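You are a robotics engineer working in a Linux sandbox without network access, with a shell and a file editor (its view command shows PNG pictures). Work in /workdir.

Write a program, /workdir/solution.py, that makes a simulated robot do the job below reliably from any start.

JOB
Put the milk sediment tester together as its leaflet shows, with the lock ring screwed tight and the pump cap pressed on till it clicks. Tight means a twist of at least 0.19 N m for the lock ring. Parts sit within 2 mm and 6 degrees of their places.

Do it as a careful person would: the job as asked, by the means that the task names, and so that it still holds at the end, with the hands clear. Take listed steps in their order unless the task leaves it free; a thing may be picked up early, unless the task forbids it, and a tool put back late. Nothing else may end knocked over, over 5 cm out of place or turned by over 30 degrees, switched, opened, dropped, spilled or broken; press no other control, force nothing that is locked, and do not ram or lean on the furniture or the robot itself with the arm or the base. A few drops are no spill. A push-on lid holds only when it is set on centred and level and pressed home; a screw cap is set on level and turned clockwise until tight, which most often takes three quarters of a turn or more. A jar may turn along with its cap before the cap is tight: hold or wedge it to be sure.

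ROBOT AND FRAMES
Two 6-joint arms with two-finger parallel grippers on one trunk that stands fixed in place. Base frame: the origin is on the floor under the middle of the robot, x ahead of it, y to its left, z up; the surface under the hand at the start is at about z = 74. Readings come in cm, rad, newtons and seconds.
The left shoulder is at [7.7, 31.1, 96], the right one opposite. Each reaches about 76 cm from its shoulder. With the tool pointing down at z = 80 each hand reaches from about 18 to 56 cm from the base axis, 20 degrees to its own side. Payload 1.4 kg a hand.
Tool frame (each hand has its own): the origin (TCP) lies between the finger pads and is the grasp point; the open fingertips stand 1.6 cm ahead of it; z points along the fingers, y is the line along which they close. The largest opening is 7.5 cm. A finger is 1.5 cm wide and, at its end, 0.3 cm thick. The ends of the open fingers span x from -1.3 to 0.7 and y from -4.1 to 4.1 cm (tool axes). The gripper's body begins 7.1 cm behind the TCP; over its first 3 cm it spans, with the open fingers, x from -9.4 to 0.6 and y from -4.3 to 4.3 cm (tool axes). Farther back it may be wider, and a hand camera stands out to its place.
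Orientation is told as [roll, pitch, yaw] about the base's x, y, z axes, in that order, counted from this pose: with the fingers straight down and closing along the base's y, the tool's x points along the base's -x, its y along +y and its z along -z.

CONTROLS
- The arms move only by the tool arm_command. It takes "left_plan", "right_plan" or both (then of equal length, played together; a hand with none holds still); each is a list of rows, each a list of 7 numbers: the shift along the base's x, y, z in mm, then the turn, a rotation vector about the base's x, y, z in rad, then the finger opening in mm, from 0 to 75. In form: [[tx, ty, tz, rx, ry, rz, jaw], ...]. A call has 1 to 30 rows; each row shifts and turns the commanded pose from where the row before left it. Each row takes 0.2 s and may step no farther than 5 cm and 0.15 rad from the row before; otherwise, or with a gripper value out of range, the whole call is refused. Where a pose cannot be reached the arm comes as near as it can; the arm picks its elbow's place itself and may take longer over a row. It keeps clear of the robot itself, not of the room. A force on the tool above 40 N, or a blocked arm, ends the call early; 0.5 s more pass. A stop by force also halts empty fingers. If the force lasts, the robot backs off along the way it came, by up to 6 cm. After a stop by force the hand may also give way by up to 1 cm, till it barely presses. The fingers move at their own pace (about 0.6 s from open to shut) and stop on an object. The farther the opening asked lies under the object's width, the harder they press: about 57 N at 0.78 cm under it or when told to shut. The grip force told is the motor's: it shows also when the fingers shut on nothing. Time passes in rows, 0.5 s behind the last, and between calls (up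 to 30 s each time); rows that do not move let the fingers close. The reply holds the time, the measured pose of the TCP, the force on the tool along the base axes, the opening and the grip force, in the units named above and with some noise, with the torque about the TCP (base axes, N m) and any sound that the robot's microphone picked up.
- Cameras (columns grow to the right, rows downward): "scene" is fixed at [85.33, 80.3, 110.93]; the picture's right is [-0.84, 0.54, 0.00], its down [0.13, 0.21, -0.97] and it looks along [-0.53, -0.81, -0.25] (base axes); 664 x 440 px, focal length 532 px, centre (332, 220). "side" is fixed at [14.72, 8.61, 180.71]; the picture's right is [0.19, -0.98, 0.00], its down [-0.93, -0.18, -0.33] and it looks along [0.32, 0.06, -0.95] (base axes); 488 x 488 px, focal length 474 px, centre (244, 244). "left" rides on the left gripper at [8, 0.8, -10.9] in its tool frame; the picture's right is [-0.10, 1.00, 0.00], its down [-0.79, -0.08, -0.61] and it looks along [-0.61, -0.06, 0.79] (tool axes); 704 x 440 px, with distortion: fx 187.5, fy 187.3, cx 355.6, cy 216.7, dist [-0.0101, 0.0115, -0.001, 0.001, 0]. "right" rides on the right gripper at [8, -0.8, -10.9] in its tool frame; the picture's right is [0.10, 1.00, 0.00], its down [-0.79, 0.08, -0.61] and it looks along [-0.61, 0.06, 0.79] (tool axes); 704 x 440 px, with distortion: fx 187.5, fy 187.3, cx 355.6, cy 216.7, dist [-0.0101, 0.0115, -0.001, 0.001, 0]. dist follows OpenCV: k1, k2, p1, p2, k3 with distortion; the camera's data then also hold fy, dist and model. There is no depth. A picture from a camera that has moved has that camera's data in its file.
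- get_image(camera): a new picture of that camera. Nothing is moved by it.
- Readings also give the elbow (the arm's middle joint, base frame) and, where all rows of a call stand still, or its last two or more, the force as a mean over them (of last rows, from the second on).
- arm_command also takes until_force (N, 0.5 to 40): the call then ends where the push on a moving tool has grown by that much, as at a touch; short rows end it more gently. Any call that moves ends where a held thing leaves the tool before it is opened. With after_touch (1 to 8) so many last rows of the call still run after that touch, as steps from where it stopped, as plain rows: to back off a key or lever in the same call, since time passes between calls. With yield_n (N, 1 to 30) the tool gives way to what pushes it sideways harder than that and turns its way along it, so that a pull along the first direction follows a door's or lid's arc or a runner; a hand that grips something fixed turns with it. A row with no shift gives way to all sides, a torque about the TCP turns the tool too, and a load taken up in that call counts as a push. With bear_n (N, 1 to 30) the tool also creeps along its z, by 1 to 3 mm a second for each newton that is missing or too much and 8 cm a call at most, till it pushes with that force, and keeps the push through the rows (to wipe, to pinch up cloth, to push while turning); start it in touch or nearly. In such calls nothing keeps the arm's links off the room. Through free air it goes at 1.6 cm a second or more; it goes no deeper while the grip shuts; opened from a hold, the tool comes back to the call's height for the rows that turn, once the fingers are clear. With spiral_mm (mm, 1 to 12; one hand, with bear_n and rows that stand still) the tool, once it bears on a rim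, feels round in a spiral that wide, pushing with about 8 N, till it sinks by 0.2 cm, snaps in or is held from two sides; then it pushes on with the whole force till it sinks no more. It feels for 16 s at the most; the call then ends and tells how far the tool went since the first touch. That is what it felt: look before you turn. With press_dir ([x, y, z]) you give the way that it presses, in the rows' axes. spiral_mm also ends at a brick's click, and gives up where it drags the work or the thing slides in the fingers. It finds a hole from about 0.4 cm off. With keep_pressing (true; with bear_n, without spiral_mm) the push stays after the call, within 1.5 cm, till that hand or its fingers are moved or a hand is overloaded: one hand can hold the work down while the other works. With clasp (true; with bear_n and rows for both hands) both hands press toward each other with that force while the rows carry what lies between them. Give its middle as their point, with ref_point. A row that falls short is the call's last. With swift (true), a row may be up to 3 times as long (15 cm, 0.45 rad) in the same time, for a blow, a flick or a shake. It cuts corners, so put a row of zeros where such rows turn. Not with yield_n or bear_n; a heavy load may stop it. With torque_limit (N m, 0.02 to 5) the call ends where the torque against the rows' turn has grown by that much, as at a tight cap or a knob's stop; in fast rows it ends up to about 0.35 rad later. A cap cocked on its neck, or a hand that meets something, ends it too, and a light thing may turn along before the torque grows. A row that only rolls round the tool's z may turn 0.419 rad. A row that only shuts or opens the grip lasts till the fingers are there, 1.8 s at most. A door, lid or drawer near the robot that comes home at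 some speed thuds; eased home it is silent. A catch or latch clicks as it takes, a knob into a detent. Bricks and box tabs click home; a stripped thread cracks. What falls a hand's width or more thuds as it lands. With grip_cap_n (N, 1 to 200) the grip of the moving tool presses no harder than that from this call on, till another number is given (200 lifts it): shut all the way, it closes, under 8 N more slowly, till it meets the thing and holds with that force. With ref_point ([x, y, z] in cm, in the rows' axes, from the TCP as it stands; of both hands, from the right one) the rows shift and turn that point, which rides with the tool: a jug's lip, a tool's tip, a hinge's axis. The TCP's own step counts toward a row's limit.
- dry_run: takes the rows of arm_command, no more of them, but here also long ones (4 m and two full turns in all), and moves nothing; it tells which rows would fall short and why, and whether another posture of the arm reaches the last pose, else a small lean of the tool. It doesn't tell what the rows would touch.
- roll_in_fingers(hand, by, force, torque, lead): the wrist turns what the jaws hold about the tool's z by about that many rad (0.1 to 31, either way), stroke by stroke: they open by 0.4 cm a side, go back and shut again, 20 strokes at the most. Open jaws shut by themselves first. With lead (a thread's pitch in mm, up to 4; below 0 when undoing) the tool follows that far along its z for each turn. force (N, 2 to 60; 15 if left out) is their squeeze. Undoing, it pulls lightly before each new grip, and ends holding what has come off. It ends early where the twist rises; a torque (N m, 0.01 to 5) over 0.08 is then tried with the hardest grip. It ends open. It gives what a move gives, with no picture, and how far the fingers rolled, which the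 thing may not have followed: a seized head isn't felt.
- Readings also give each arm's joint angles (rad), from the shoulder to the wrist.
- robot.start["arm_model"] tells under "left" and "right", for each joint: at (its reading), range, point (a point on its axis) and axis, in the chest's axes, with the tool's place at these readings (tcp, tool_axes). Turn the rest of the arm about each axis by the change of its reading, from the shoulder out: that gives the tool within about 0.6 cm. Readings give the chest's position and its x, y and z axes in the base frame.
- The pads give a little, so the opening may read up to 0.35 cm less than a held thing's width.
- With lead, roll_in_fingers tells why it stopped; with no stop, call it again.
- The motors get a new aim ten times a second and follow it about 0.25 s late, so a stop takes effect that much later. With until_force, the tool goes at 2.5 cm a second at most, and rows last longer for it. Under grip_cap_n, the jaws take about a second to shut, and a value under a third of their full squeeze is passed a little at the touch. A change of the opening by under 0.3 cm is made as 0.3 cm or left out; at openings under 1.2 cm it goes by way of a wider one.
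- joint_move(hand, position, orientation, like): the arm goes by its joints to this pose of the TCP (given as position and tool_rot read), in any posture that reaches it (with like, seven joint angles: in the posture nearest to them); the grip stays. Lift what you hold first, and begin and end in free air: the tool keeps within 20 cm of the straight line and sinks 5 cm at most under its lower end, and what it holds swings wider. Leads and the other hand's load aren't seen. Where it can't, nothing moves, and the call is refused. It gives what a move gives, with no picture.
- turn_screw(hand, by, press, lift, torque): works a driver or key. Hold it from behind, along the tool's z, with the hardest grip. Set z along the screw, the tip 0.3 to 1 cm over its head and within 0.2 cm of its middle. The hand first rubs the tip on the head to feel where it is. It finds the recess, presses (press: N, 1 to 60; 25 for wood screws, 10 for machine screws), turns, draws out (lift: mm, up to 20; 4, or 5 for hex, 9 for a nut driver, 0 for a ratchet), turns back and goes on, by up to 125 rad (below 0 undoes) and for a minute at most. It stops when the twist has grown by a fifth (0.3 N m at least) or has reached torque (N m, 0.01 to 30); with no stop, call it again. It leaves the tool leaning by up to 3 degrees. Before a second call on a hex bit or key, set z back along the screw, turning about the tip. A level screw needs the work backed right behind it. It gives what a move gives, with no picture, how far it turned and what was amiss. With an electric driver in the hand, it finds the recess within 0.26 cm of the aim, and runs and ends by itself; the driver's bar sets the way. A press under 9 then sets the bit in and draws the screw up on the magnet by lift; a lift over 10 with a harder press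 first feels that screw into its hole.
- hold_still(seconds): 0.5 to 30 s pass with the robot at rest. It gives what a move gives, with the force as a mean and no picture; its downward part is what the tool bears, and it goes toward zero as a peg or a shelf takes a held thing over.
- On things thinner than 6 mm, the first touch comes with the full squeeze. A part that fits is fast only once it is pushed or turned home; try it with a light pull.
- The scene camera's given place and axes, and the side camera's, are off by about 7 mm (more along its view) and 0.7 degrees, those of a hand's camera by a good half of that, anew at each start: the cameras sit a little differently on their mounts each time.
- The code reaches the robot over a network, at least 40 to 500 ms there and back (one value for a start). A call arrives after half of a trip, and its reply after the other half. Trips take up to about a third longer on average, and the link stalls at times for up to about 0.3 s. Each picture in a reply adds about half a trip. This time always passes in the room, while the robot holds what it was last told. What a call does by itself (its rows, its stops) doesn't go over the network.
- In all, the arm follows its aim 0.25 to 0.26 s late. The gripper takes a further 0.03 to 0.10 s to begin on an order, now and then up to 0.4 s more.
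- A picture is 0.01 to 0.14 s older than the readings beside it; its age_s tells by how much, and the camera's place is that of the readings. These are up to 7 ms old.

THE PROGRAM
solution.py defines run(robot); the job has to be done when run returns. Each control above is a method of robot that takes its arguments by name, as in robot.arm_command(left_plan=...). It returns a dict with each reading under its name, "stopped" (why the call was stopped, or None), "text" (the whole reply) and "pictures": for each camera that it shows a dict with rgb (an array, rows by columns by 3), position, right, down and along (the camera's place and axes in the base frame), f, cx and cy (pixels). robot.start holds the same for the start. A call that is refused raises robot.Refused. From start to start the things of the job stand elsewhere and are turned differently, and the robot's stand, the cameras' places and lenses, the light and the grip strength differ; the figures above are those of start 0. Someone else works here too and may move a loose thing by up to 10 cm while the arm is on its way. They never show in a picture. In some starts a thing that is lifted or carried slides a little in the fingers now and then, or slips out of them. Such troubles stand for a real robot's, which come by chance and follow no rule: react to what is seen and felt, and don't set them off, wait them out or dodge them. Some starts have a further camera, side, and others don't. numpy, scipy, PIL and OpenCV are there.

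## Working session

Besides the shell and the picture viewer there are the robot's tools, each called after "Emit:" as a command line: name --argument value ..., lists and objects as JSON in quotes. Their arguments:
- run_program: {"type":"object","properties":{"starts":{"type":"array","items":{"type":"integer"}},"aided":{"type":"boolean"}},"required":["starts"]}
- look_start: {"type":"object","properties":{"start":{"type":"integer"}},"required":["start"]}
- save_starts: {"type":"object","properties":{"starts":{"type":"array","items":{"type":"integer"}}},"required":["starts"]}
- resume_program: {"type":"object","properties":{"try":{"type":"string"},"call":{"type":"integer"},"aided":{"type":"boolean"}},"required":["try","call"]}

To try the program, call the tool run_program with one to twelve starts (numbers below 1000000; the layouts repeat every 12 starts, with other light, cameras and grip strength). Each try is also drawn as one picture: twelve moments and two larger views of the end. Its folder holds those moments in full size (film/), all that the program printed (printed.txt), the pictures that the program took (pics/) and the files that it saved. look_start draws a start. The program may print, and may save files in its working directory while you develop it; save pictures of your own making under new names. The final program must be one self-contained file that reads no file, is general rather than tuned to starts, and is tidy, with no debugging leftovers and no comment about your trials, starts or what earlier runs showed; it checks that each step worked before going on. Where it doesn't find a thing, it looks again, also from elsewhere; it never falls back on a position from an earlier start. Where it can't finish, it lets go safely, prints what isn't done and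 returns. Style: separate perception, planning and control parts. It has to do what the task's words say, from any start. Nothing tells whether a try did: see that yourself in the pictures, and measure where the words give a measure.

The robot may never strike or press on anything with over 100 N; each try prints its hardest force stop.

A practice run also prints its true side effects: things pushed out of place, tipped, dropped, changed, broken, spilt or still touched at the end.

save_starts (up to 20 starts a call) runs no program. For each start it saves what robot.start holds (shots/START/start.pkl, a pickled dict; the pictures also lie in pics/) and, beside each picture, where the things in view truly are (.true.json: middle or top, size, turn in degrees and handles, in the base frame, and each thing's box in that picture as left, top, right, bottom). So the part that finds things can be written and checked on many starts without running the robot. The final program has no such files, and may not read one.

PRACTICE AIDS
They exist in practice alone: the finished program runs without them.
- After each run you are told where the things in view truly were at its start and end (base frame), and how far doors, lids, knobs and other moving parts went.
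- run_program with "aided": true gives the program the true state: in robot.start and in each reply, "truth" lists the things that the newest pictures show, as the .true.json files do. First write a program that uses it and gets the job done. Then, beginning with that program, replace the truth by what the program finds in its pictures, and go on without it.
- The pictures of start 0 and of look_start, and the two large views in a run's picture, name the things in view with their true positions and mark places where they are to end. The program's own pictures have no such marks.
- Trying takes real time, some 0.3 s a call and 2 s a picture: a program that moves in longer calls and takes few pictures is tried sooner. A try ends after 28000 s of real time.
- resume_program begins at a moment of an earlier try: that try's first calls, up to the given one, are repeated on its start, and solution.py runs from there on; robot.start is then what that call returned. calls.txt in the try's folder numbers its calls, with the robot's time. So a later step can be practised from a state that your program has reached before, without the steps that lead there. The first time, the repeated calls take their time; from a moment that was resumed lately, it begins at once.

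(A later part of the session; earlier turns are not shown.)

```bash
cd /workdir; cat src/h_job.py
```

```text
# ======================================================================================
# Control: the job
# ======================================================================================

class Assembler:
    # Poses from which the left hand takes in the bench: x, y, z, heading, tilt, lean. The right one mirrors them.
    SURVEY = [(31, 29, 96, 15, 10, 0), (37, 27, 92, -20, 28, -15), (36, 15, 92, 25, 15, 10),
              (33, 6, 94, -10, 16, 0), (37, 9, 93, -55, 30, 15), (30, 18, 99, -20, 35, -10)]
    PARKED = (29, 33, 99, 0, 12, 0)
    # Points, in the foot's frame, round which to look for a part that is lost.
    REGIONS = [(-8, 0, 1), (-3, -20, 1), (-3, 20, 1), (8, -10, 1), (8, 10, 1), (-14, -14, 1), (-14, 14, 1),
               (4, -33, 1), (4, 31, 1), (-12, -40, 1), (-12, 34, 1)]
    PATIENCE = 20  # steps for one part
    TWIST = 0.45  # N m beyond the joints' friction: well over the 0.19 that is asked for

    def __init__(self, robot):
        self.link, self.place = Link(robot), WorkPlace()
        self.hands = left, right = [Hand(self.link, name) for name in HANDS]
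        left.other, right.other = right, left
        self.views = []  # taken since anything was last moved
        self.futile_searches = 0
        self.random = np.random.default_rng(0)  # varies the viewpoints of repeated searches

    # ---- moving about

    def space(self, hand, other_joints=None):
        """The room for a hand; it stays over the height of any part whose place is unknown."""
        unknown = [max(part.shape.height, 2 * part.shape.radius) for part in self.place.parts if part.pose is None]
        other = ArmBulk(hand.other, hand.other.joints if other_joints is None else other_joints)
        return Space(hand, [*obstacles(self.place, hand.load), other], hand.opening, hand.load, BENCH + max([0, *unknown]))

    def travel(self, hand, goal):
        if isinstance(goal, Pose):
            goal = hand.errors.readings_for(goal)
        if np.abs(goal - hand.joints).max() < 0.03:
            return
        for joints in plan_route(self.space(hand), hand.joints, goal):
            hand.move([joints])
            if norm(hand.pose.p - hand.errors.tool(joints).p) > 1.0:
                hand.move([joints])
            if norm(hand.pose.p - hand.errors.tool(joints).p) > 2.0:
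                raise Failure(f"the {hand.name} arm did not get where it was sent")

    def take_station(self, hand, station):
        x, y, z, heading, tilt, lean = station
        self.travel(hand, Pose((x, hand.side * y, z), tool_axes(deg(hand.side * heading), deg(tilt), deg(hand.side * lean))))

    def park(self, hand):
        self.take_station(hand, self.PARKED)

    def look(self, hand):
        self.link.rest()
        return hand.view()

    # ---- finding things

    def survey(self):
        for hand in self.hands:
            hand.calibrate_camera()
            self.park(hand)
        for shift in ((0, 0, 0), (3, -4, 3)):
            for hand in self.hands:
                for station in self.SURVEY:
                    self.take_station(hand, np.add(station, (*shift, 0, 0, 0)))
                    self.views.append(self.look(hand))
                self.park(hand)
            if self.place.calibrate(self.views):
                break
        else:
            raise Failure("the tester's foot was not found")
        for part in sorted(self.place.parts, key=lambda part: -part.clarity):
            if part.shape is SIEVE:  # it has no colour of its own, and needs a closer look
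                part.last_seen = self.place.sieve_post
            else:
                self.place.search(part, self.views)

    def lose(self, *parts):
        for part in parts:
            self.place.lose(part)
        self.views = []

    def look_at(self, point, elevations):
        """Take in the surroundings of a point with each hand that can."""
        for hand in self.hands:
            self.park(hand.other)
            hand.set_jaw(hand.SLIM)
            try:
                probe = hand.view(hand.first_shot[0])
                joints = plan_viewpoint(self.space(hand), probe, point + lattice(2, 2), self.place.things, [18, 22, 26, 32, 40], elevations)
            except Failure:
                continue
            self.travel(hand, joints)
            self.views.append(self.look(hand))
            self.place.locate(self.views[-1:], learn=True)
            for part in self.place.missing(self.views[-1]):
                self.place.lose(part)

    def seek(self, part):
        """Find a part: look where it is suspected, else all over the work place."""
        place, visited, suspect = self.place, [], part.last_seen
        if part is place.next_part and place.is_near_tester(suspect):
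            self.views = []
            self.look_at(place.seat_of(part).p + UP, [40, 55, 30])
            if len(self.views) > 1 and self.take_stock(part, self.views) is None or part.pose is not None:
                return
        regions = list(place.foot.pose.apply(np.add(self.REGIONS, self.random.uniform(-2, 2, 3) * (1, 1, 0))))
        while part.pose is None:
            if suspect is None or any(norm(suspect - point) < 4 for point in visited):
                if not regions:
                    self.futile_searches += 1
                    raise (Failure if self.futile_searches < 2 else DeadEnd)(f"the {part.name} was not found")
                suspect = regions.pop(0)
            visited.append(suspect)
            self.look_at(suspect, [68, 55, 42, 30])
            merit, pose = place.search(part, self.views[-14:], max(0.73 - 0.03 * len(visited), 0.62))
            suspect = pose.p + part.heart(pose.axis) if merit > 0.45 and len(visited) < 12 else None
            if merit < 0.9 and suspect is not None and all(norm(suspect - point) >= 4 for point in visited):
                part.pose = None  # a fair match that was seen only from afar needs a closer look

    # ---- picking and setting down

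    def take_hold(self, part, transfer, force):
        hand, planned = transfer.hand, part.pose
        self.park(hand.other)
        grasp = planned @ transfer.hold
        hand.tried.append(grasp)
        hand.set_jaw(transfer.opening)
        self.travel(hand, grasp.shifted(6 * way_out(grasp)))
        for distance, reach in ((2.5, 1.5), (0.0, 0.6), (0.0, 0.3), (0.0, 0.3), (0.0, 0.3)):
            view = self.look(hand)
            gone = [] if self.place.track(part, [view], reach, learn=reach > 0.5) else [part]
            gone += [other for other in self.place.missing(view) if distance and other is not part]
            if gone:
                self.lose(*gone)
                self.back_off(hand, 6)
                raise Failure(f"the {gone[0].name} is no longer where it was seen")
            if norm(part.pose.p - planned.p) > 1.2 or angle_between(part.pose.axis, planned.axis) > deg(10):
                self.back_off(hand, 6)
                raise Failure("it lies otherwise than it seemed")
            grasp = part.pose @ transfer.hold
            miss = grasp.shifted(distance * way_out(grasp)).minus(view.tool)
            tolerance = np.array([0.12, 0.12, np.clip(0.08 * part.shape.height, 0.05, 0.15)]) + 0.1 * distance
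            if (np.abs(miss[:3]) < tolerance + 0.04).all():
                break
            hand.settle(hand.pose.stepped(miss), tolerance)
        self.views, hand.load = [], part
        part.in_hand, part.doubt = hand.pose.inverse @ part.pose, 0.6
        hand.shut(force)
        if not hand.holds(part):
            part.grip.low = max(part.grip.low - 0.08, min(part.grip.low, 0.05))  # the next hold reaches farther down its side
            raise Failure("the fingers missed it")

    def pick(self, part, transfer):
        self.take_hold(part, transfer, part.grip.force)
        transfer.hand.glide(transfer.hand.pose.shifted(3 * UP))
        self.measure_held(transfer.hand, [transfer.hand])

    def measure_held(self, hand, lookers):
        views = [looker.view() for looker in lookers]
        if not self.place.track_held(hand.load, views):
            raise Failure("it is not in the fingers as it should be")
        return views[0].tool

    def back_off(self, hand, distance):
        hand.shift(UP)  # takes up the joints' friction, which would keep the hand down while it begins to move sideways
        hand.glide(hand.pose.shifted(distance * way_out(hand.pose)), 1.5)

    def let_go(self, hand, distance=4, opening=1.3):
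        part, hand.load = hand.load, None
        part.pose = hand.pose @ part.in_hand
        hand.set_jaw(max(hand.opening, part.grip.width) + opening)
        self.back_off(hand, distance)

    def setting(self, hand, goals, rise):
        space = Space(hand, obstacles(self.place, hand.load), hand.load.grip.width + 1.3)
        hand.tried.append(plan_setting(space, hand, hand.load, goals, rise))
        return hand.tried[-1]

    def set_down(self, hand, goals):
        """Lay the held part on the bench."""
        part = hand.load
        self.park(hand.other)
        end = self.setting(hand, goals, 3)
        self.travel(hand, end.shifted(3 * UP))
        for height in (0.6, -0.1):
            view = hand.view()
            self.place.track_held(part, [view])
            room = min(lowest(Body(part.shape, end @ part.in_hand)) - BENCH, Space(hand, [], hand.opening).over_floor(end) + 0.1)
            hand.glide(hand.pose.stepped(end.shifted(UP * (height - room)).minus(view.tool)))
        self.let_go(hand)

    # ---- fitting

    def bring_over(self, hand):
        """Carry the held part over its seat and have the other hand watch from the side. Gives the tool's axes."""
        part, watcher = hand.load, hand.other
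        rise = entry_rise(self.place, part)
        end = self.setting(hand, [self.place.seat_of(part)], rise)
        self.travel(hand, end.shifted(rise * UP))
        part.pose = hand.pose @ part.in_hand
        watcher.set_jaw(watcher.SLIM)
        sweep = [hand.errors.readings_for(end.shifted(shift)) for shift in access(end, rise)]
        targets = self.place.foot.pose.apply([2.3 * level(k) + UP * z for k in range(6) for z in (part.seat, part.seat + rise - 2)])
        loose = [thing for thing in self.place.parts if thing is not part and thing not in self.place.stack and thing.pose is not None]
        joints = plan_viewpoint(self.space(watcher, sweep), watcher.view(watcher.first_shot[0]), targets, loose,
                                [18, 21, 24, 28], [24, 14, 35], heading_of(end.R[:, 1]) - np.pi / 2)
        self.travel(watcher, joints)
        views = [self.look(watcher), hand.view()]
        self.place.locate(views, learn=True)
        self.place.check_stack(views)
        return end.R

    def offset_from(self, hand, gate):
        """Measure, with both cameras, how the held part stands to a gate. Gives the tool's pose and the offset."""
        tool = self.measure_held(hand, [hand, hand.other])
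        return tool, hand.load.pose.apply(UP * gate.own) - self.place.middle_of(gate)

    def line_up(self, hand, gate, axes):
        """Bring the held part upright and nearly in line over a gate. Gives the tool's axes for that, and the offset."""
        part = hand.load
        tilt = deg(1.8 if part.shape.height > 3 else 3)
        for _ in range(6):
            tool, offset = self.offset_from(hand, gate)
            if angle_between(axes @ part.in_hand.axis, UP) > tilt / 2:
                axes = rot_between(axes @ part.in_hand.axis, UP) @ axes
            if norm(offset[:2]) < 0.3 and offset[2] > 0.3 and angle_between(part.pose.axis, UP) < tilt:
                return axes, offset
            over = self.place.middle_of(gate) + UP * max(offset[2], 1.0)
            goal = Pose(over - axes @ part.in_hand.apply(UP * gate.own), axes)
            hand.settle(hand.pose.stepped(goal.minus(tool)), (0.15, 0.15, 0.3))
        raise Failure("it can't be lined up")

    def pass_gate(self, hand, gate, axes):
        """Lower the held part through a gate, and try again until it is through."""
        part = hand.load
        for attempt in range(8):
            axes, offset = self.line_up(hand, gate, axes)
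            # Fingertips that open inside the seal would throw it off; on the insert's rim they do no harm.
            full = min(gate.depth, part.room_under_fingers - {PAD: 0.13, SIEVE: 0}.get(part.shape, -np.inf))
            for depth in (min(-0.45, full - 0.25), full):
                if offset[2] > 0.15 - depth:
                    point = part.in_hand.apply(UP * gate.own)
                    hand.sink(point, hand.pose.apply(point) - offset, depth, gate.play)
                    offset = self.offset_from(hand, gate)[1]
            centred = norm(offset[:2]) < 0.08 + 0.01 * attempt
            if offset[2] < -max(0.5 * full, 0.12) or centred and offset[2] < 0.15 - full:
                return axes, offset
            hand.lift(max(0.35 - offset[2] + part.shape.radius * norm(part.pose.axis[:2]), 0.2))
        raise Failure("it does not go in")

    def centre(self, hand, gate, offset):
        """Use the play of a part that is through its gate to bring it to the middle."""
        for _ in range(3):
            if norm(offset[:2]) > 0.08:
                hand.settle(hand.pose.shifted(-offset * (1, 1, 0)), (0.04, 0.04, 0.15))
                offset = self.offset_from(hand, gate)[1]

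    def take_stock(self, part, views):
        """See how a part has come to sit on the stack, and count it in if all is well. Else gives the fault."""
        merit = self.place.inspect(part, views)
        if merit < 0.55:
            self.place.lose(part)
        if part.shape in (SIEVE, SEAL, PAD):  # the light part under it may have been knocked away
            self.place.check_stack(views)
        fault = "it is not on the tester" if part.pose is None else self.place.fault_of(part)
        if fault is None:
            self.place.add_to_stack(part)
        return fault

    def fit_in(self, hand):
        part, axes = hand.load, self.bring_over(hand)
        for gate in part.gates:
            axes, offset = self.pass_gate(hand, gate, axes)
        if part.shape in (SEAL, BARREL):  # the lock ring has to pass over them
            self.centre(hand, gate, offset)
        self.let_go(hand, opening=0.35 if part.shape is PAD else 1.3)  # opened wider, the fingertips would drag the seal
        view = self.look(hand)
        fault = self.take_stock(part, [view, hand.other.view()])
        self.lose(*(other for other in self.place.missing(view) if other is not part))
        if fault:
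            raise Failure(fault)

    def tamp(self, pad):
        """With the shut fingertips, press a lodged pad down lightly on its high side and draw it to the middle."""
        offset, slope = (pad.pose.p - self.place.foot.pose.p) * (1, 1, 0), pad.pose.axis * (1, 1, 0)
        spot = self.place.seat_of(pad).p + offset + UP * pad.shape.height - slope * min(8, 0.7 / (norm(slope) + 1e-6))
        hand, tool = plan_touch(self.place, pad, spot, self.hands)
        self.park(hand.other)
        hand.shut(5)
        self.travel(hand, tool.shifted(2.5 * UP))
        self.place.locate([self.look(hand)])
        hand.sink(Gripper.TIP, spot, 0.3, 0.1)
        easy, goal = hand.strain, hand.pose.shifted(-offset)
        hand.shift(-0.3 * UP)
        hand.settle(goal, (0.06, 0.06, 0.5))
        hand.shift(easy - hand.strain + 0.3 * UP)
        hand.shift(0.6 * UP)
        hand.glide(hand.pose.shifted(4 * UP))
        if norm(slope) > 0.05:  # in coming down flat it tends to slide against the seal
            pad.tolerance = 0.1
        self.lose(pad)

    # ---- fastening

    def wind_up(self, hand, arc, axis_point, twist):
        """Follow an arc in small steps until the twist, measured at rest, is reached; tells whether it was."""
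        for leg in zip(arc, arc[1:]):
            if hand.command(hand.steps(np.array(leg), 1.5) + [STILL] * 3):
                break
            if hand.twist(axis_point) > twist:
                return True
        return False

    def screw(self, ring):
        """Turn the ring clockwise, stroke by stroke, until it is down and tight."""
        hand, stroke = plan_strokes(self.place, ring, self.hands)
        self.park(hand.other)
        hand.set_jaw(7.5)
        start = stroke[0].shifted(UP * (ring.pose.p[2] - BENCH))
        self.travel(hand, start.shifted(6 * way_out(start)))
        snug = False
        for count in range(round(500 / len(stroke.p))):
            view, friction = self.look(hand), min(abs(hand.twist(ring.pose.p)), 0.25)
            self.place.locate([view])
            self.place.register([view], [ring.believe((0.03, 0.03, 0.2), 0.01)], learn=count == 0)
            height = ring.pose.p[2] - self.place.foot.pose.p[2]
            hand.settle(hand.pose.stepped(stroke[0].shifted(UP * height).minus(view.tool)), (0.12, 0.12, 0.2))
            arc = hand.errors.readings_for(stroke.shifted(UP * (height - 0.1)))
            hand.shut(30)
            if not hand.holds(ring):
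                break
            if not snug and height > ring.seat + 0.04:
                snug = bool(hand.command(hand.steps(arc, 1.5), torque_limit=self.TWIST))
            else:
                snug, ring.to_fasten = False, not self.wind_up(hand, arc, ring.pose.p, self.TWIST + friction)
            hand.set_jaw(7.5)
            if not ring.to_fasten:
                break
            hand.move(arc[norm(arc - hand.joints, axis=1).argmin()::-1], 2.0)
        hand.set_jaw(7.5)
        self.back_off(hand, 6)
        if ring.to_fasten or height > ring.seat + 0.3:
            ring.to_fasten = True
            self.lose(ring)
            raise Failure("it is not down and tight")

    def press(self, cap):
        """Take the cap by its collar and push it straight down until it clicks, by setting the command beyond it."""
        transfer = plan_press(self.place, cap, self.hands)
        self.take_hold(cap, transfer, 40)
        hand, heard, force = transfer.hand, len(self.link.sounds), 0
        joints = hand.joints
        give = -0.01 * hand.arm.jacobian(joints + hand.errors.values[:6], cap.pose.p)[2] / hand.arm.STIFFNESS
        for push in range(7, 29, 3):
            stopped = hand.command(hand.steps(joints + np.outer([force, push], give), 0.8) + [STILL] * 3)
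            force = 0 if stopped else push
            if stopped or len(self.link.sounds) > heard:
                break
        if force:
            hand.command(hand.steps(joints + np.outer([force, 0], give), 1.5) + [STILL] * 2)
        self.let_go(hand, 7)
        cap.to_fasten = not any("snap" in sound or "click" in sound for sound in self.link.sounds[heard:])
        if cap.to_fasten:
            self.lose(cap)
            raise Failure("it did not click")

    # ---- the sequence

    def put_away(self, hand):
        """Lift the held part clear and lay it on the bench: squarely if that can be done, else as it is held."""
        part, place = hand.load, self.place
        part.pose = hand.pose @ part.in_hand
        offset = part.pose.p - place.seat_of(part).p
        at_tester = norm(offset[:2]) < 3
        hand.glide(hand.pose.shifted(UP * max(3, at_tester * (entry_rise(place, part) - offset[2]))))
        goals = list(stages(place, part, [hand]))
        try:
            self.set_down(hand, goals)
        except Failure:
            if hand.load is None or not hand.holds(part):
                raise
            self.set_down(hand, [on_bench(part.shape, goal.p, part.pose.axis) for goal in goals])
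        if at_tester and place.stack:
            self.lose(place.stack[-1])

    def free_hands(self):
        """Lay down what a hand still holds, and note what one has lost."""
        for hand in self.hands:
            part = hand.load
            if part is not None and hand.holds(part):
                self.put_away(hand)
            elif part is not None:
                self.let_go(hand)
                self.lose(part)
                part.last_seen[2] = BENCH + 1.5

    def advance(self):
        """Take the next step, from whatever state the work is in."""
        self.free_hands()
        lost, part = [part for part in self.place.parts if part.pose is None], self.place.next_part
        if lost:
            self.seek(lost[0])
        elif part in self.place.stack:
            (self.screw if part.shape is LOCK else self.press)(part)
        elif self.place.is_lodged(part):
            self.tamp(part)
        elif self.place.is_caught(part):
            raise DeadEnd(f"the {part.name} lies threaded on the drain tube, and can't be taken off it without force")
        else:
            part, transfer = plan_transfer(self.place, self.hands)
            if not np.isfinite(transfer.cost):
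                self.place.widen_for(part)
                self.lose(part)
                raise Failure("there is no way to take hold of it")
            self.pick(part, transfer)
            if transfer.stage is None:
                self.fit_in(transfer.hand)
            else:
                self.set_down(transfer.hand, [transfer.stage])

    def assemble(self):
        attempts = collections.Counter()
        while (part := self.place.next_part) is not None and attempts[part] < self.PATIENCE:
            attempts[part] += 1
            try:
                self.advance()
            except DeadEnd:
                raise
            except Exception as failure:  # whatever went wrong, the next step goes by what is seen and felt then
                print(f"{part.name}: {failure}")
            if part is not self.place.next_part:
                for hand in self.hands:
                    hand.tried.clear()

    def withdraw(self):
        for action in (self.free_hands, *(functools.partial(self.park, hand) for hand in self.hands * 2)):
            try:
                action()
            except Exception as failure:
                print(f"while withdrawing: {failure}")

    def run(self):
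        try:
            self.survey()
            self.assemble()
        except Exception as failure:
            print(failure)
        self.withdraw()
        undone = [part.name for part in self.place.parts if part not in self.place.stack or part.to_fasten]
        print("Not done: " + ", ".join(undone) if undone else "The tester is assembled.")


def run(robot):
    Assembler(robot).run()
```

```bash
cd /workdir; cat src/a_head.py src/g_control.py
```

```text
"""Assembles the milk sediment tester with a two-armed robot.

Lengths are in cm and angles in rad, in a frame in which the bench top is level at z = BENCH.

  Models      shapes of the parts, the tester's foot and the gripper
  Perception  self-calibration of the arms, finding the parts, measuring their poses
  Planning    kinematics, clearances, choice of grasps and paths
  Control     guarded moves, picking, fitting, screwing, pressing, and the job's sequence
"""
import collections
import copy
import dataclasses
import functools
import itertools

import cv2
import numpy as np
from scipy.sparse.csgraph import dijkstra
from scipy.spatial import ConvexHull
from scipy.spatial.distance import cdist

BENCH = 74.0
HANDS = ("left", "right")
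UP = np.array([0.0, 0.0, 1.0])
TOOL_DOWN = np.diag([-1.0, 1.0, -1.0])
deg = np.radians
norm = np.linalg.norm


def first(pair):
    return pair[0]


def unit(v):
    return v / np.maximum(norm(v, axis=-1, keepdims=True), 1e-12)


def rot(vector):
    return cv2.Rodrigues(np.asarray(vector, float))[0]


def rot_vector(R):
    v = np.array([R[2, 1] - R[1, 2], R[0, 2] - R[2, 0], R[1, 0] - R[0, 1]]) / 2
    s, c = norm(v), (np.trace(R) - 1) / 2
    if c < -0.99:
        return cv2.Rodrigues(R)[0].ravel()
    return v * (np.arctan2(s, c) / s if s > 1e-9 else 1.0)


def rot_between(a, b):
    """The least rotation that takes the unit vector a to b."""
    v = np.cross(a, b)
    if norm(v) < 1e-9:
        return np.eye(3) if a @ b > 0 else rot(np.pi * unit(np.cross(a, [0.3, 1.0, 0.1])))
    return rot(unit(v) * np.arctan2(norm(v), a @ b))


def angle_between(a, b):
    return np.arctan2(norm(np.cross(a, b)), a @ b)


def orthonormal(M):
    u, _, vt = np.linalg.svd(M)
    return u @ vt


def axis_rot(k, angle):
    """The rotation about axis k (0, 1, 2 for x, y, z), for one angle or an array of them."""
    c, s, i, j = np.cos(angle), np.sin(angle), (k + 1) % 3, (k + 2) % 3
    R = np.zeros(np.shape(angle) + (3, 3))
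    R[..., k, k], R[..., i, i], R[..., j, j], R[..., j, i], R[..., i, j] = 1, c, c, s, -s
    return R


def tool_axes(heading, tilt, lean=0.0):
    """Tool axes with the fingers tilted from straight down toward heading, and leaning sideways."""
    return axis_rot(2, heading) @ axis_rot(1, -tilt) @ axis_rot(0, lean) @ TOOL_DOWN


def heading_of(v):
    return np.arctan2(v[..., 1], v[..., 0])


def level(heading):
    """The horizontal unit vector with this heading."""
    return axis_rot(2, heading)[..., 0]


def wrapped(angle):
    return (angle + np.pi) % (2 * np.pi) - np.pi


def combinations(*values):
    """Every combination of the given values, as one flat array for each of them."""
    return [a.ravel() for a in np.meshgrid(*values, indexing="ij")]


def lattice(reach, step, axes=np.eye(3)):
    ticks = np.arange(-round(reach / step), round(reach / step) + 1) * step
    return np.array(combinations(*[ticks] * len(axes))).T @ np.asarray(axes)


def times(R, v):
    return (R @ np.asarray(v, float)[..., None])[..., 0]


class Pose:
    """A rigid transform, or an array of them."""

    def __init__(self, p=(0, 0, 0), R=np.eye(3)):
        self.p, self.R = np.array(p, float), np.array(R, float)

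    def __matmul__(self, other):
        return Pose(self.p + times(self.R, other.p), self.R @ other.R)

    def __getitem__(self, index):
        return Pose(self.p[index], self.R[index])

    @property
    def inverse(self):
        return Pose(-self.p @ self.R, self.R.T)

    @property
    def axis(self):
        return self.R[..., 2]

    def apply(self, X):
        if self.R.ndim == 2:
            return np.asarray(X) @ self.R.T + self.p
        return X @ self.R.swapaxes(1, 2) + self.p[:, None]

    def local(self, X):
        return (np.asarray(X) - self.p) @ self.R

    def shifted(self, shift):
        return Pose(self.p + shift, self.R)

    def turned(self, R, about):
        return Pose(about + times(R, self.p - about), R @ self.R)

    def stepped(self, step):
        return Pose(self.p + step[:3], rot(step[3:]) @ self.R)

    def minus(self, other):
        """The step (shift, rotation vector) that leads from other to this pose."""
        return np.r_[self.p - other.p, rot_vector(self.R @ other.R.T)]


class Failure(Exception):
    """A step that did not work out."""


class DeadEnd(Exception):
    """A state from which the job can't be finished."""


# ======================================================================================
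# Control: the robot's hands
# ======================================================================================

STILL = np.zeros(6)


class Link:
    """The line to the robot. It keeps the latest readings and what has been heard."""

    def __init__(self, robot):
        self.robot, self.readings, self.sounds = robot, robot.start, []

    def call(self, name, **arguments):
        try:
            reply = getattr(self.robot, name)(**arguments)
        except self.robot.Refused as refusal:
            raise Failure(f"the robot refused {name}: {refusal}") from None
        self.sounds += [line for line in reply["text"].splitlines() if line.startswith("heard")]
        if "left_position" in reply:
            self.readings = reply
        return reply

    def rest(self, seconds=0.5):
        self.call("hold_still", seconds=seconds)

    def tool(self, name):
        roll, pitch, yaw = self.readings[name + "_tool_rot"]
        return Pose(self.readings[name + "_position"], tool_axes(yaw, -pitch, roll))


def paced(arm, curve, speed):
    """Joint angles for the rows of a move along a curve that starts and ends gently; speed is in cm a row."""
    curve = np.vstack([np.linspace(a, b, 6, endpoint=False) for a, b in zip(curve, curve[1:])] + [curve[-1]])
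    tools = arm.forward(curve)
    steps = np.array([tools[k + 1].minus(tools[k]) for k in range(len(curve) - 1)])
    effort = np.maximum(norm(steps[:, :3], axis=1) / speed, norm(steps[:, 3:], axis=1) / min(0.11, 0.06 * speed))
    effort = np.r_[0, np.cumsum(effort + 1e-9)]
    n = int(np.ceil(effort[-1])) + (2 if effort[-1] > 2 else 0)
    pace = np.minimum(np.minimum(np.arange(n) + 1, n - np.arange(n)), 3)
    at = np.r_[0, np.cumsum(pace)] / pace.sum() * effort[-1]
    return np.stack([np.interp(at, effort, joint) for joint in curve.T], 1)


class Hand:
    """One arm with its gripper and camera. Poses are true ones; joints are as the robot reads them."""
    BACKLASH = deg([0.18, 0, 0, 0, 0.2, 0])  # how far a link trails its motor
    SLIM = 1.5  # the opening at which idle fingers are least in the way

    def __init__(self, link, name):
        start = link.readings
        self.link, self.name, self.side = link, name, 1 if name == "left" else -1
        self.arm = Arm(start["arm_model"][name], np.array(start["chest position"]))
        self.first_shot = start["pictures"][name], link.tool(name), self.opening
        self.stated_mount = link.tool(name).inverse @ View(start["pictures"][name]).pose
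        self.errors = ArmErrors(self.arm, self.stated_mount)
        self.jaw, self.slack, self.asked = 7.5, np.zeros(6), np.zeros(3)
        self.motors, self.heeded = self.arm.inverse(link.tool(name)), start
        self.other = self.load = None
        self.tried = []  # poses that it has worked from on the present part; another attempt prefers others

    def reading(self, what):
        return np.array(self.link.readings[f"{self.name}_{what}"], float)

    @property
    def opening(self):
        return float(self.reading("opening"))

    def heed(self, tool):
        """Take in a new reading of the tool's pose."""
        motors = self.arm.inverse(tool)
        self.slack = (self.slack + motors - self.motors).clip(-self.BACKLASH, self.BACKLASH)
        self.motors, self.heeded = motors, self.link.readings

    @property
    def joints(self):
        if self.heeded is not self.link.readings:
            self.heed(self.link.tool(self.name))
        return self.motors - self.slack

    @property
    def pose(self):
        return self.errors.tool(self.joints)

    @property
    def strain(self):
        """How far the command is ahead of the tool; only its changes mean something."""
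        return self.asked - self.link.tool(self.name).p

    def picture(self):
        picture = self.link.call("get_image", camera=self.name)["pictures"][self.name]
        self.heed(self.link.tool(self.name))
        self.heed(View(picture).pose @ self.stated_mount.inverse)
        return picture

    def view(self, picture=None):
        other = Body(Gripper(self.other.opening), self.other.pose)
        return HandView(picture or self.picture(), self.errors, self.joints, Gripper(self.opening), [other])

    def calibrate_camera(self):
        self.set_jaw(self.SLIM)
        self.errors.mount = camera_mount([self.first_shot, (self.picture(), self.arm.forward(self.motors), self.opening)])

    def command(self, steps, **options):
        """Shift and turn the commanded pose by these steps. Gives the reason of a stop, if there is one."""
        self.asked = self.asked + np.sum(steps, 0)[:3]
        rows = [[*(10 * step[:3]).tolist(), *step[3:].tolist(), 10 * self.jaw] for step in np.array(steps)]
        for k in range(0, len(rows), 30):
            stopped = self.link.call("arm_command", **{self.name + "_plan": rows[k:k + 30]}, **options)["stopped"]
            if stopped:
                return stopped

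    def steps(self, curve, speed):
        poses = self.arm.forward(paced(self.arm, curve, speed))
        return [poses[k + 1].minus(poses[k]) for k in range(len(poses.p) - 1)]

    def run_free(self, steps):
        """Make a move on which nothing should stop the hand, and in which it should keep what it holds."""
        stopped = self.command([*steps, STILL, STILL])
        if self.load is not None and not self.holds(self.load):
            raise Failure("it slipped out of the fingers")
        if stopped:
            raise Failure(f"the {self.name} arm was stopped: {stopped}")

    def move(self, curve, speed=3.0):
        self.run_free(self.steps(np.vstack([self.joints, curve]), speed))

    def glide(self, goal, speed=1.0):
        """Move the tool to a pose in a straight line."""
        start = self.pose
        step = goal.minus(start)
        shares = np.linspace(0, 1, 2 + int(norm(step[:3]) / 2))[1:]
        self.move([self.errors.readings_for(start.stepped(share * step)) for share in shares], speed)

    def settle(self, goal, tolerance):
        """Correct the command, against the joints' friction and sag, until the readings show the tool at the goal."""
        if norm(goal.p - self.pose.p) > 0.8 or norm(goal.minus(self.pose)[3:]) > 0.05:
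            self.glide(goal)
        easy = self.strain
        for _ in range(10):
            miss = goal.minus(self.pose)
            askew = norm(miss[3:]) > 0.014
            if not askew and (np.abs(miss[:3]) < tolerance).all():
                return
            if norm(self.strain - easy) > 1.6:
                self.shift(easy - self.strain)
                raise Failure("something is in the hand's way")
            self.run_free([miss * np.repeat([0.85, askew], 3) / max(1, norm(miss[:3]), 10 * norm(miss[3:]))])
        if (self.strain - easy)[2] < -0.3:
            self.shift(easy - self.strain)

    def sink(self, point, rim, depth, play):
        """Lower a point of the tool to depth under the middle of a rim, in short steps that keep it in line.

        It gives up gently at whatever is in the way, and takes its weight off that again.
        """
        start, easy, waits, bent = self.pose, self.strain, 0, False
        for _ in range(40):
            offset, lag = self.pose.apply(point) - rim, (easy - self.strain)[2]
            bent = norm(self.pose.minus(start)[3:]) > deg(1.4)  # the soft wrist is the first to give way
            if offset[2] < 0.04 - depth or lag > 0.75 or bent:
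                break
            wait = 0 < offset[2] < 0.3 and norm(offset[:2]) > play and waits < 5
            down = 0 if wait else min(0.13 + 0.25 * abs(offset[2]), 0.6, offset[2] + depth + 0.06) + 0.3 * max(lag, 0)
            self.shift(np.r_[-0.65 * offset[:2], -down])
            waits += wait
            if (self.pose.apply(point) - rim)[2] < offset[2] - 0.1:
                easy = self.strain
        if bent or (easy - self.strain)[2] > 0.5:
            self.shift(easy - self.strain - 0.1 * UP)

    def lift(self, height):
        """Raise the tool straight up, by the readings: a centimetre of the command may go in overcoming friction."""
        goal = self.pose.p[2] + height
        for _ in range(5):
            if self.pose.p[2] < goal - 0.05:
                self.shift(UP * min(goal + 0.3 - self.pose.p[2], 0.8))

    def shift(self, step):
        self.run_free([np.r_[step, 0, 0, 0]])

    def await_fingers(self):
        for _ in range(10):
            before = self.opening
            self.link.rest()
            if abs(self.opening - before) < 0.03:
                break

    def set_jaw(self, opening):
        opening = float(min(opening, 7.5))
        if abs(opening - self.jaw) > 0.01:
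            options = {"grip_cap_n": 20} if opening < self.jaw else {}
            self.jaw = opening
            self.command([STILL] * 3, **options)
            self.await_fingers()

    def shut(self, force):
        self.jaw = 0.0
        self.command([STILL] * 5, grip_cap_n=force)
        self.await_fingers()

    def twist(self, axis_point):
        """The torque on the tool about an upright axis through this point, in N m."""
        lever = (self.pose.p - axis_point) / 100
        return (self.reading("ft_torque") + np.cross(lever, self.reading("wrist_force")))[2]

    def holds(self, part):
        return -0.45 < self.opening - part.grip.width < 0.35
```

```bash
cd /workdir; cat src/e_state.py
```

```text
# ======================================================================================
# Perception: keeping track of the work place
# ======================================================================================

class WorkPlace:
    """What is known of the bench, kept up to date from the hands' pictures."""

    def __init__(self):
        self.parts, self.stack = parts_in_order(), []
        self.foot = self.tray = self.leaflet = self.clutter = None
        self.borders = {1: 39.0, -1: 39.0}  # how far to the foot's left and right the bench is taken to be free

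    @property
    def things(self):
        return [self.foot, self.tray, *(part for part in self.parts if part.pose is not None)]

    @property
    def sieve_post(self):
        return self.tray.pose.apply(2.3 * UP)

    @property
    def next_part(self):
        """The part that is to be fitted or fastened next; None when the tester is complete."""
        return next((part for part in self.parts if part not in self.stack or part.to_fasten), None)

    def others(self, part):
        return [thing for thing in self.things if thing is not part]

    def thing(self, shape):
        return next(thing for thing in self.things if thing.shape is shape)

    def at_turn_of(self, part):
        """The work place as it will be when all that comes before this part has been fitted."""
        later = copy.copy(self)
        later.stack = [copy.copy(earlier) for earlier in self.parts[:self.parts.index(part)]]
        for earlier in later.stack:
            earlier.pose = self.seat_of(earlier)
        later.parts = later.stack + self.parts[len(later.stack):]
        return later

    def seat_of(self, part):
        return self.foot.pose.shifted(UP * part.seat)

    def middle_of(self, gate):
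        """The point to aim at: the middle of the gate, moved within its play toward the tester's axis."""
        middle = self.thing(gate.mate).pose.apply(UP * gate.height)
        inward = (self.foot.pose.p - middle) * (1, 1, 0)
        return middle + unit(inward) * min(0.6 * norm(inward), 0.6 * gate.play)

    def is_near_tester(self, point):
        return point is not None and norm((point - self.foot.pose.p)[:2]) < 8

    def is_on_tester(self, part):
        offset = part.middle - self.foot.pose.p
        return norm(offset[:2]) < 2.5 and offset[2] > 5.5

    def is_lodged(self, part):
        """Whether the pad has sunk into the seal, where the fingers can't take it."""
        offset = part.pose.p - self.seat_of(part).p
        return part.shape is PAD and norm(offset[:2]) < 0.8 and -0.3 < offset[2] < 0.65

    def is_caught(self, part):
        """Whether a part lies threaded on the drain tube, which is closed at both ends."""
        offset = self.foot.pose.local(part.middle) - DRAIN
        return norm(offset[:2]) < part.shape.outline[:, 0].min() - 0.2 and offset[2] < 2

    def calibrate(self, views):
        """Learn the arms' errors from what the views share, and find the foot and what stands round it."""
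        errors = list({id(view.errors): view.errors for view in views}.values())
        matches = [m for m in (Matches(a, b, 0.25) for a, b in itertools.combinations(views, 2)) if len(m) >= 12]
        for _ in range(8):
            solve_step([*views, *errors], [*matches, *views])
        found = find_foot(views)
        if found is None:
            return False
        for body in found:
            body.believe((5, 5, 0.02), (0.001, 0.001, 0.1), pose=Pose((*body.pose.p[:2], BENCH), axis_rot(2, heading_of(body.pose.R[:, 0]))))
        fit(views, found, [*views, *errors, *found], (3, 2, 2, 1.5), factors=[*matches, *views])
        for one in errors:
            one.keep()
        self.foot, self.tray = found
        self.leaflet = find_leaflet(np.vstack([m.points() for m in matches]), self.foot)
        self.clutter = find_clutter(views, self.foot)
        return True

    def register(self, views, free=(), reaches=(3, 2, 1.5), learn=False):
        """Refine the views by the foot and what stands on it, together with the free bodies."""
        errors = [view.errors for view in views if learn]
        fixed = [body for body in (self.foot, self.tray, *self.stack) if body not in free]
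        fit(views, [*fixed, *free], [*views, *errors, *free], reaches, self.things, views)
        for one in errors:
            one.keep()
        for view in views:
            view.errors.note_play(view)

    def locate(self, views, learn=False):
        """Register fresh views, which the arms' readings may have placed some millimetres off."""
        shifts = lattice(0.75, 0.15)
        for view in views:
            scores, counts = zip(*(Outline(view, body, self.things, 3.0).support(shifts) for body in (self.foot, self.tray, *self.stack)))
            view.pose = view.pose.shifted(-shifts[np.argmax(sum(scores) / (sum(counts) + 50) - 0.15 * (shifts ** 2).sum(1))])
        self.register(views, learn=learn)

    def search(self, part, views, sure=0.75):
        """Look for a part all over the work place. Gives the best match, which it takes if its merit is over sure."""
        scene = [thing for thing in (*self.others(part), self.leaflet) if thing is not None]
        hints = [] if part.last_seen is None else [part.last_seen]
        heights = [5.2, part.seat + part.core[1]] if hints else []
        if part.shape is SIEVE and all(norm(hint - self.sieve_post) > 1 for hint in hints):
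            hints.append(self.sieve_post)
        area = self.foot.pose @ Pose((-2, 0, 0)), (20, 38 if part.last_seen is None else 56)
        merit, pose = find_part(part, views, area, scene, self.clutter, hints, heights)
        part.pose = pose if merit > sure else None
        return merit, pose

    def lose(self, part):
        """Note that a part is not where it was thought to be, nor is anything that stood on it."""
        for lost in self.stack[self.stack.index(part):] if part in self.stack else [part]:
            lost.last_seen, lost.pose = lost.middle, None
        self.stack = [member for member in self.stack if member.pose is not None]

    def widen_for(self, part):
        """Where a part has rolled out to the side, allow the hand a little more room beyond it."""
        across = self.foot.pose.local(part.pose.apply(surface_points(part.shape)))[:, 1]
        side = 1 if across.mean() > 0 else -1
        extent = (side * across).max()
        self.borders[side] = max(self.borders[side], min(max(self.borders[side], extent) + 1.5, extent + 6))

    def expect_at_rest(self, part):
        """Take as the prior of a loose part that it lies flat on something, where it nearly does."""
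        plumb = np.sign(part.pose.axis[2]) * UP
        flat = angle_between(part.pose.axis, plumb) < deg(9)
        pose = part.pose.turned(rot_between(part.pose.axis, plumb), part.middle) if flat else part.pose
        drop = hover(Body(part.shape, pose), self.things)
        drop = drop if abs(drop) < 0.7 else 0
        return part.believe((0.5, 0.5, 0.03 if drop and flat else 0.1), 0.004 if flat else 0.04, pose=pose.shifted(-drop * UP))

    def in_sight(self, part, views, points):
        """The share of these points of a part that the best of the views shows."""
        return max(view.sees(part.pose.apply(points), self.others(part)).mean() for view in views)

    def track(self, part, views, reach=0.6, learn=False):
        """Follow up a loose part near where it was; tells whether it is there, for all that the views show."""
        before, scene = part.pose, self.others(part)
        self.locate(views)
        if self.in_sight(part, views, surface_points(part.shape)) < 0.35:
            return True
        shifts = (lattice(reach, 0.15, FLAT) + lattice(0.3, 0.15, [UP])[:, None]).reshape(-1, 3)
        rolled = deg([0, 4, -4, 8, -8, 12, -12]) if abs(before.axis[2]) < 0.3 and reach > 0.5 else [0]
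        found = part.matches(views, [before.turned(axis_rot(2, turn), part.middle) for turn in rolled], shifts, scene, (0.3, 0.01))
        part.pose = max(found, key=lambda match: match[0] - 0.1 * norm(match[1].p - before.p))[1]
        if part.symmetric and part.pose.axis[2] < -0.3:
            part.pose = part.flipped()
        elif part.shape in (INSERT, LOCK) and reach > 1:  # from afar, their two ends look much alike
            merit, pose = max(part.matches(views, [part.flipped()], lattice(0.3, 0.15), scene, (0.3, 0.01)), key=first)
            if merit > part.merit(views, scene) + 0.05:
                part.pose = pose
        self.register(views, [self.expect_at_rest(part)], learn=learn)
        if part.merit(views, scene) > 0.42:
            return True
        part.pose = before
        return False

    def track_held(self, part, views):
        """Measure a held part and the top of the stack; tells whether it is there. The first view is the holding hand's."""
        scene = self.others(part)
        part.pose = views[0].tool @ part.in_hand
        if part.pinch(part.in_hand) is None:
            return False
        self.locate(views)
        tool, pinch = views[0].tool, part.pinch(part.in_hand)
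        expected, pivot = tool @ part.in_hand.shifted(pinch * (0, -1, 0)), tool.apply(pinch)
        swung = [expected.turned(rot(angle * tool.R[:, 1]), pivot) for angle in deg([0, 4, -4, 9, -9, 17, -17, 28, -28])]
        freedom = (0.12, 0.03 + 0.01 * part.grip.low, 0.12), (0.015, 0.05, 0.015), tool.R

        def worth(match):
            slide, swing = norm(match[1].apply(expected.local(pivot)) - pivot), angle_between(match[1].axis, expected.axis)
            return match[0] - 0.4 * slide / (1 + slide) - 0.3 * swing if part.pinch(tool.inverse @ match[1]) is not None else -1

        found = [(0, expected), *part.matches(views, swung[:5], lattice(part.doubt, 0.15, tool.R.T[::2]), scene, freedom)]
        part.pose = max(found, key=worth)[1]
        if part.merit(views[:1], scene) < 0.6:
            part.pose = max(found + part.matches(views, swung, lattice(1.5, 0.15, tool.R.T[::2]), scene, freedom), key=worth)[1]
        self.register(views, [part.believe(*freedom), *self.stack[-4:]], (2, 1.5))
        in_hand, merit = views[0].tool.inverse @ part.pose, part.merit(views, scene)
        if merit < 0.28 or part.pinch(in_hand) is None:
            return False
        part.in_hand, part.doubt = in_hand, 0.15 if len(views) > 1 else 0.6
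        return True

    def add_to_stack(self, part):
        """Take it that a part sits level on the stack, about where it was measured."""
        offset = (part.pose.p - self.seat_of(part).p) * (1, 1, part.shape in (LOCK, CAP))
        part.pose = self.seat_of(part).shifted(offset)
        self.stack.append(part.believe((0.03, 0.03, 0.01), 0.008 if part.shape is BARREL else 0.002))

    def inspect(self, part, views):
        """Measure a part that was let go on the stack; gives the merit of the best match."""
        scene, part.pose = self.others(part), None
        self.locate(views)
        seat = self.seat_of(part)
        poses = [Pose(seat.p + 0.5 * UP, rot_between(UP, axis)) for axis in (UP, *spread_axes([12], 6))]
        shifts = (lattice(0.3, 0.15, FLAT) + lattice(0.6, 0.15, [UP])[:, None]).reshape(-1, 3)
        anyhow = max(part.matches(views, poses, shifts, scene, (0.15, 0.05)), key=first)
        seated = part.matches(views, [seat], np.zeros((1, 3)), scene, ((0.08, 0.08, 0.02), 0.01), count=1)[0]
        merit, part.pose = seated if seated[0] > anyhow[0] - 0.08 else anyhow
        self.register(views, [part.believe(0.08, 0.015), *self.stack[-4:]], (2, 1.5))
        return merit if part.pose.p[2] > seat.p[2] - 0.3 else 0

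    def check_stack(self, views):
        """Make sure, as far as the views show it, that the part that was fitted last is still in its place."""
        for top in self.stack[-1:]:
            if agreement(views, top, self.things)[1] > 20 and top.merit(views, self.others(top)) < 0.3:
                self.lose(top)
                raise Failure(f"the {top.name} is no longer in its place")

    def missing(self, view):
        """The loose parts whose places are in plain sight and don't show their colour."""

        def is_missing(part):
            probes = part.pose.apply(part.probes) + lattice(0.6, 0.6, FLAT)[:, None]
            return (self.in_sight(part, [view], surface_points(part.shape)) > 0.9
                    and max(part.colour.likeness(view, X, shaded=True).mean() for X in probes) < 0.15)

        return [part for part in self.parts if part.pose is not None and part not in self.stack and part.shape is not SIEVE and is_missing(part)]

    def fault_of(self, part):
        """What is wrong with the way a part sits on the stack, if anything."""
        offset = part.pose.p - self.seat_of(part).p
        if offset[2] > {LOCK: 0.85, CAP: 0.4}.get(part.shape, 0.15) or angle_between(part.pose.axis, UP) > deg(4.5):
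            return "it does not sit properly"
        if norm(offset[:2]) > part.tolerance:
            part.tolerance += 0.02
            return "it is off centre"
        return None
```

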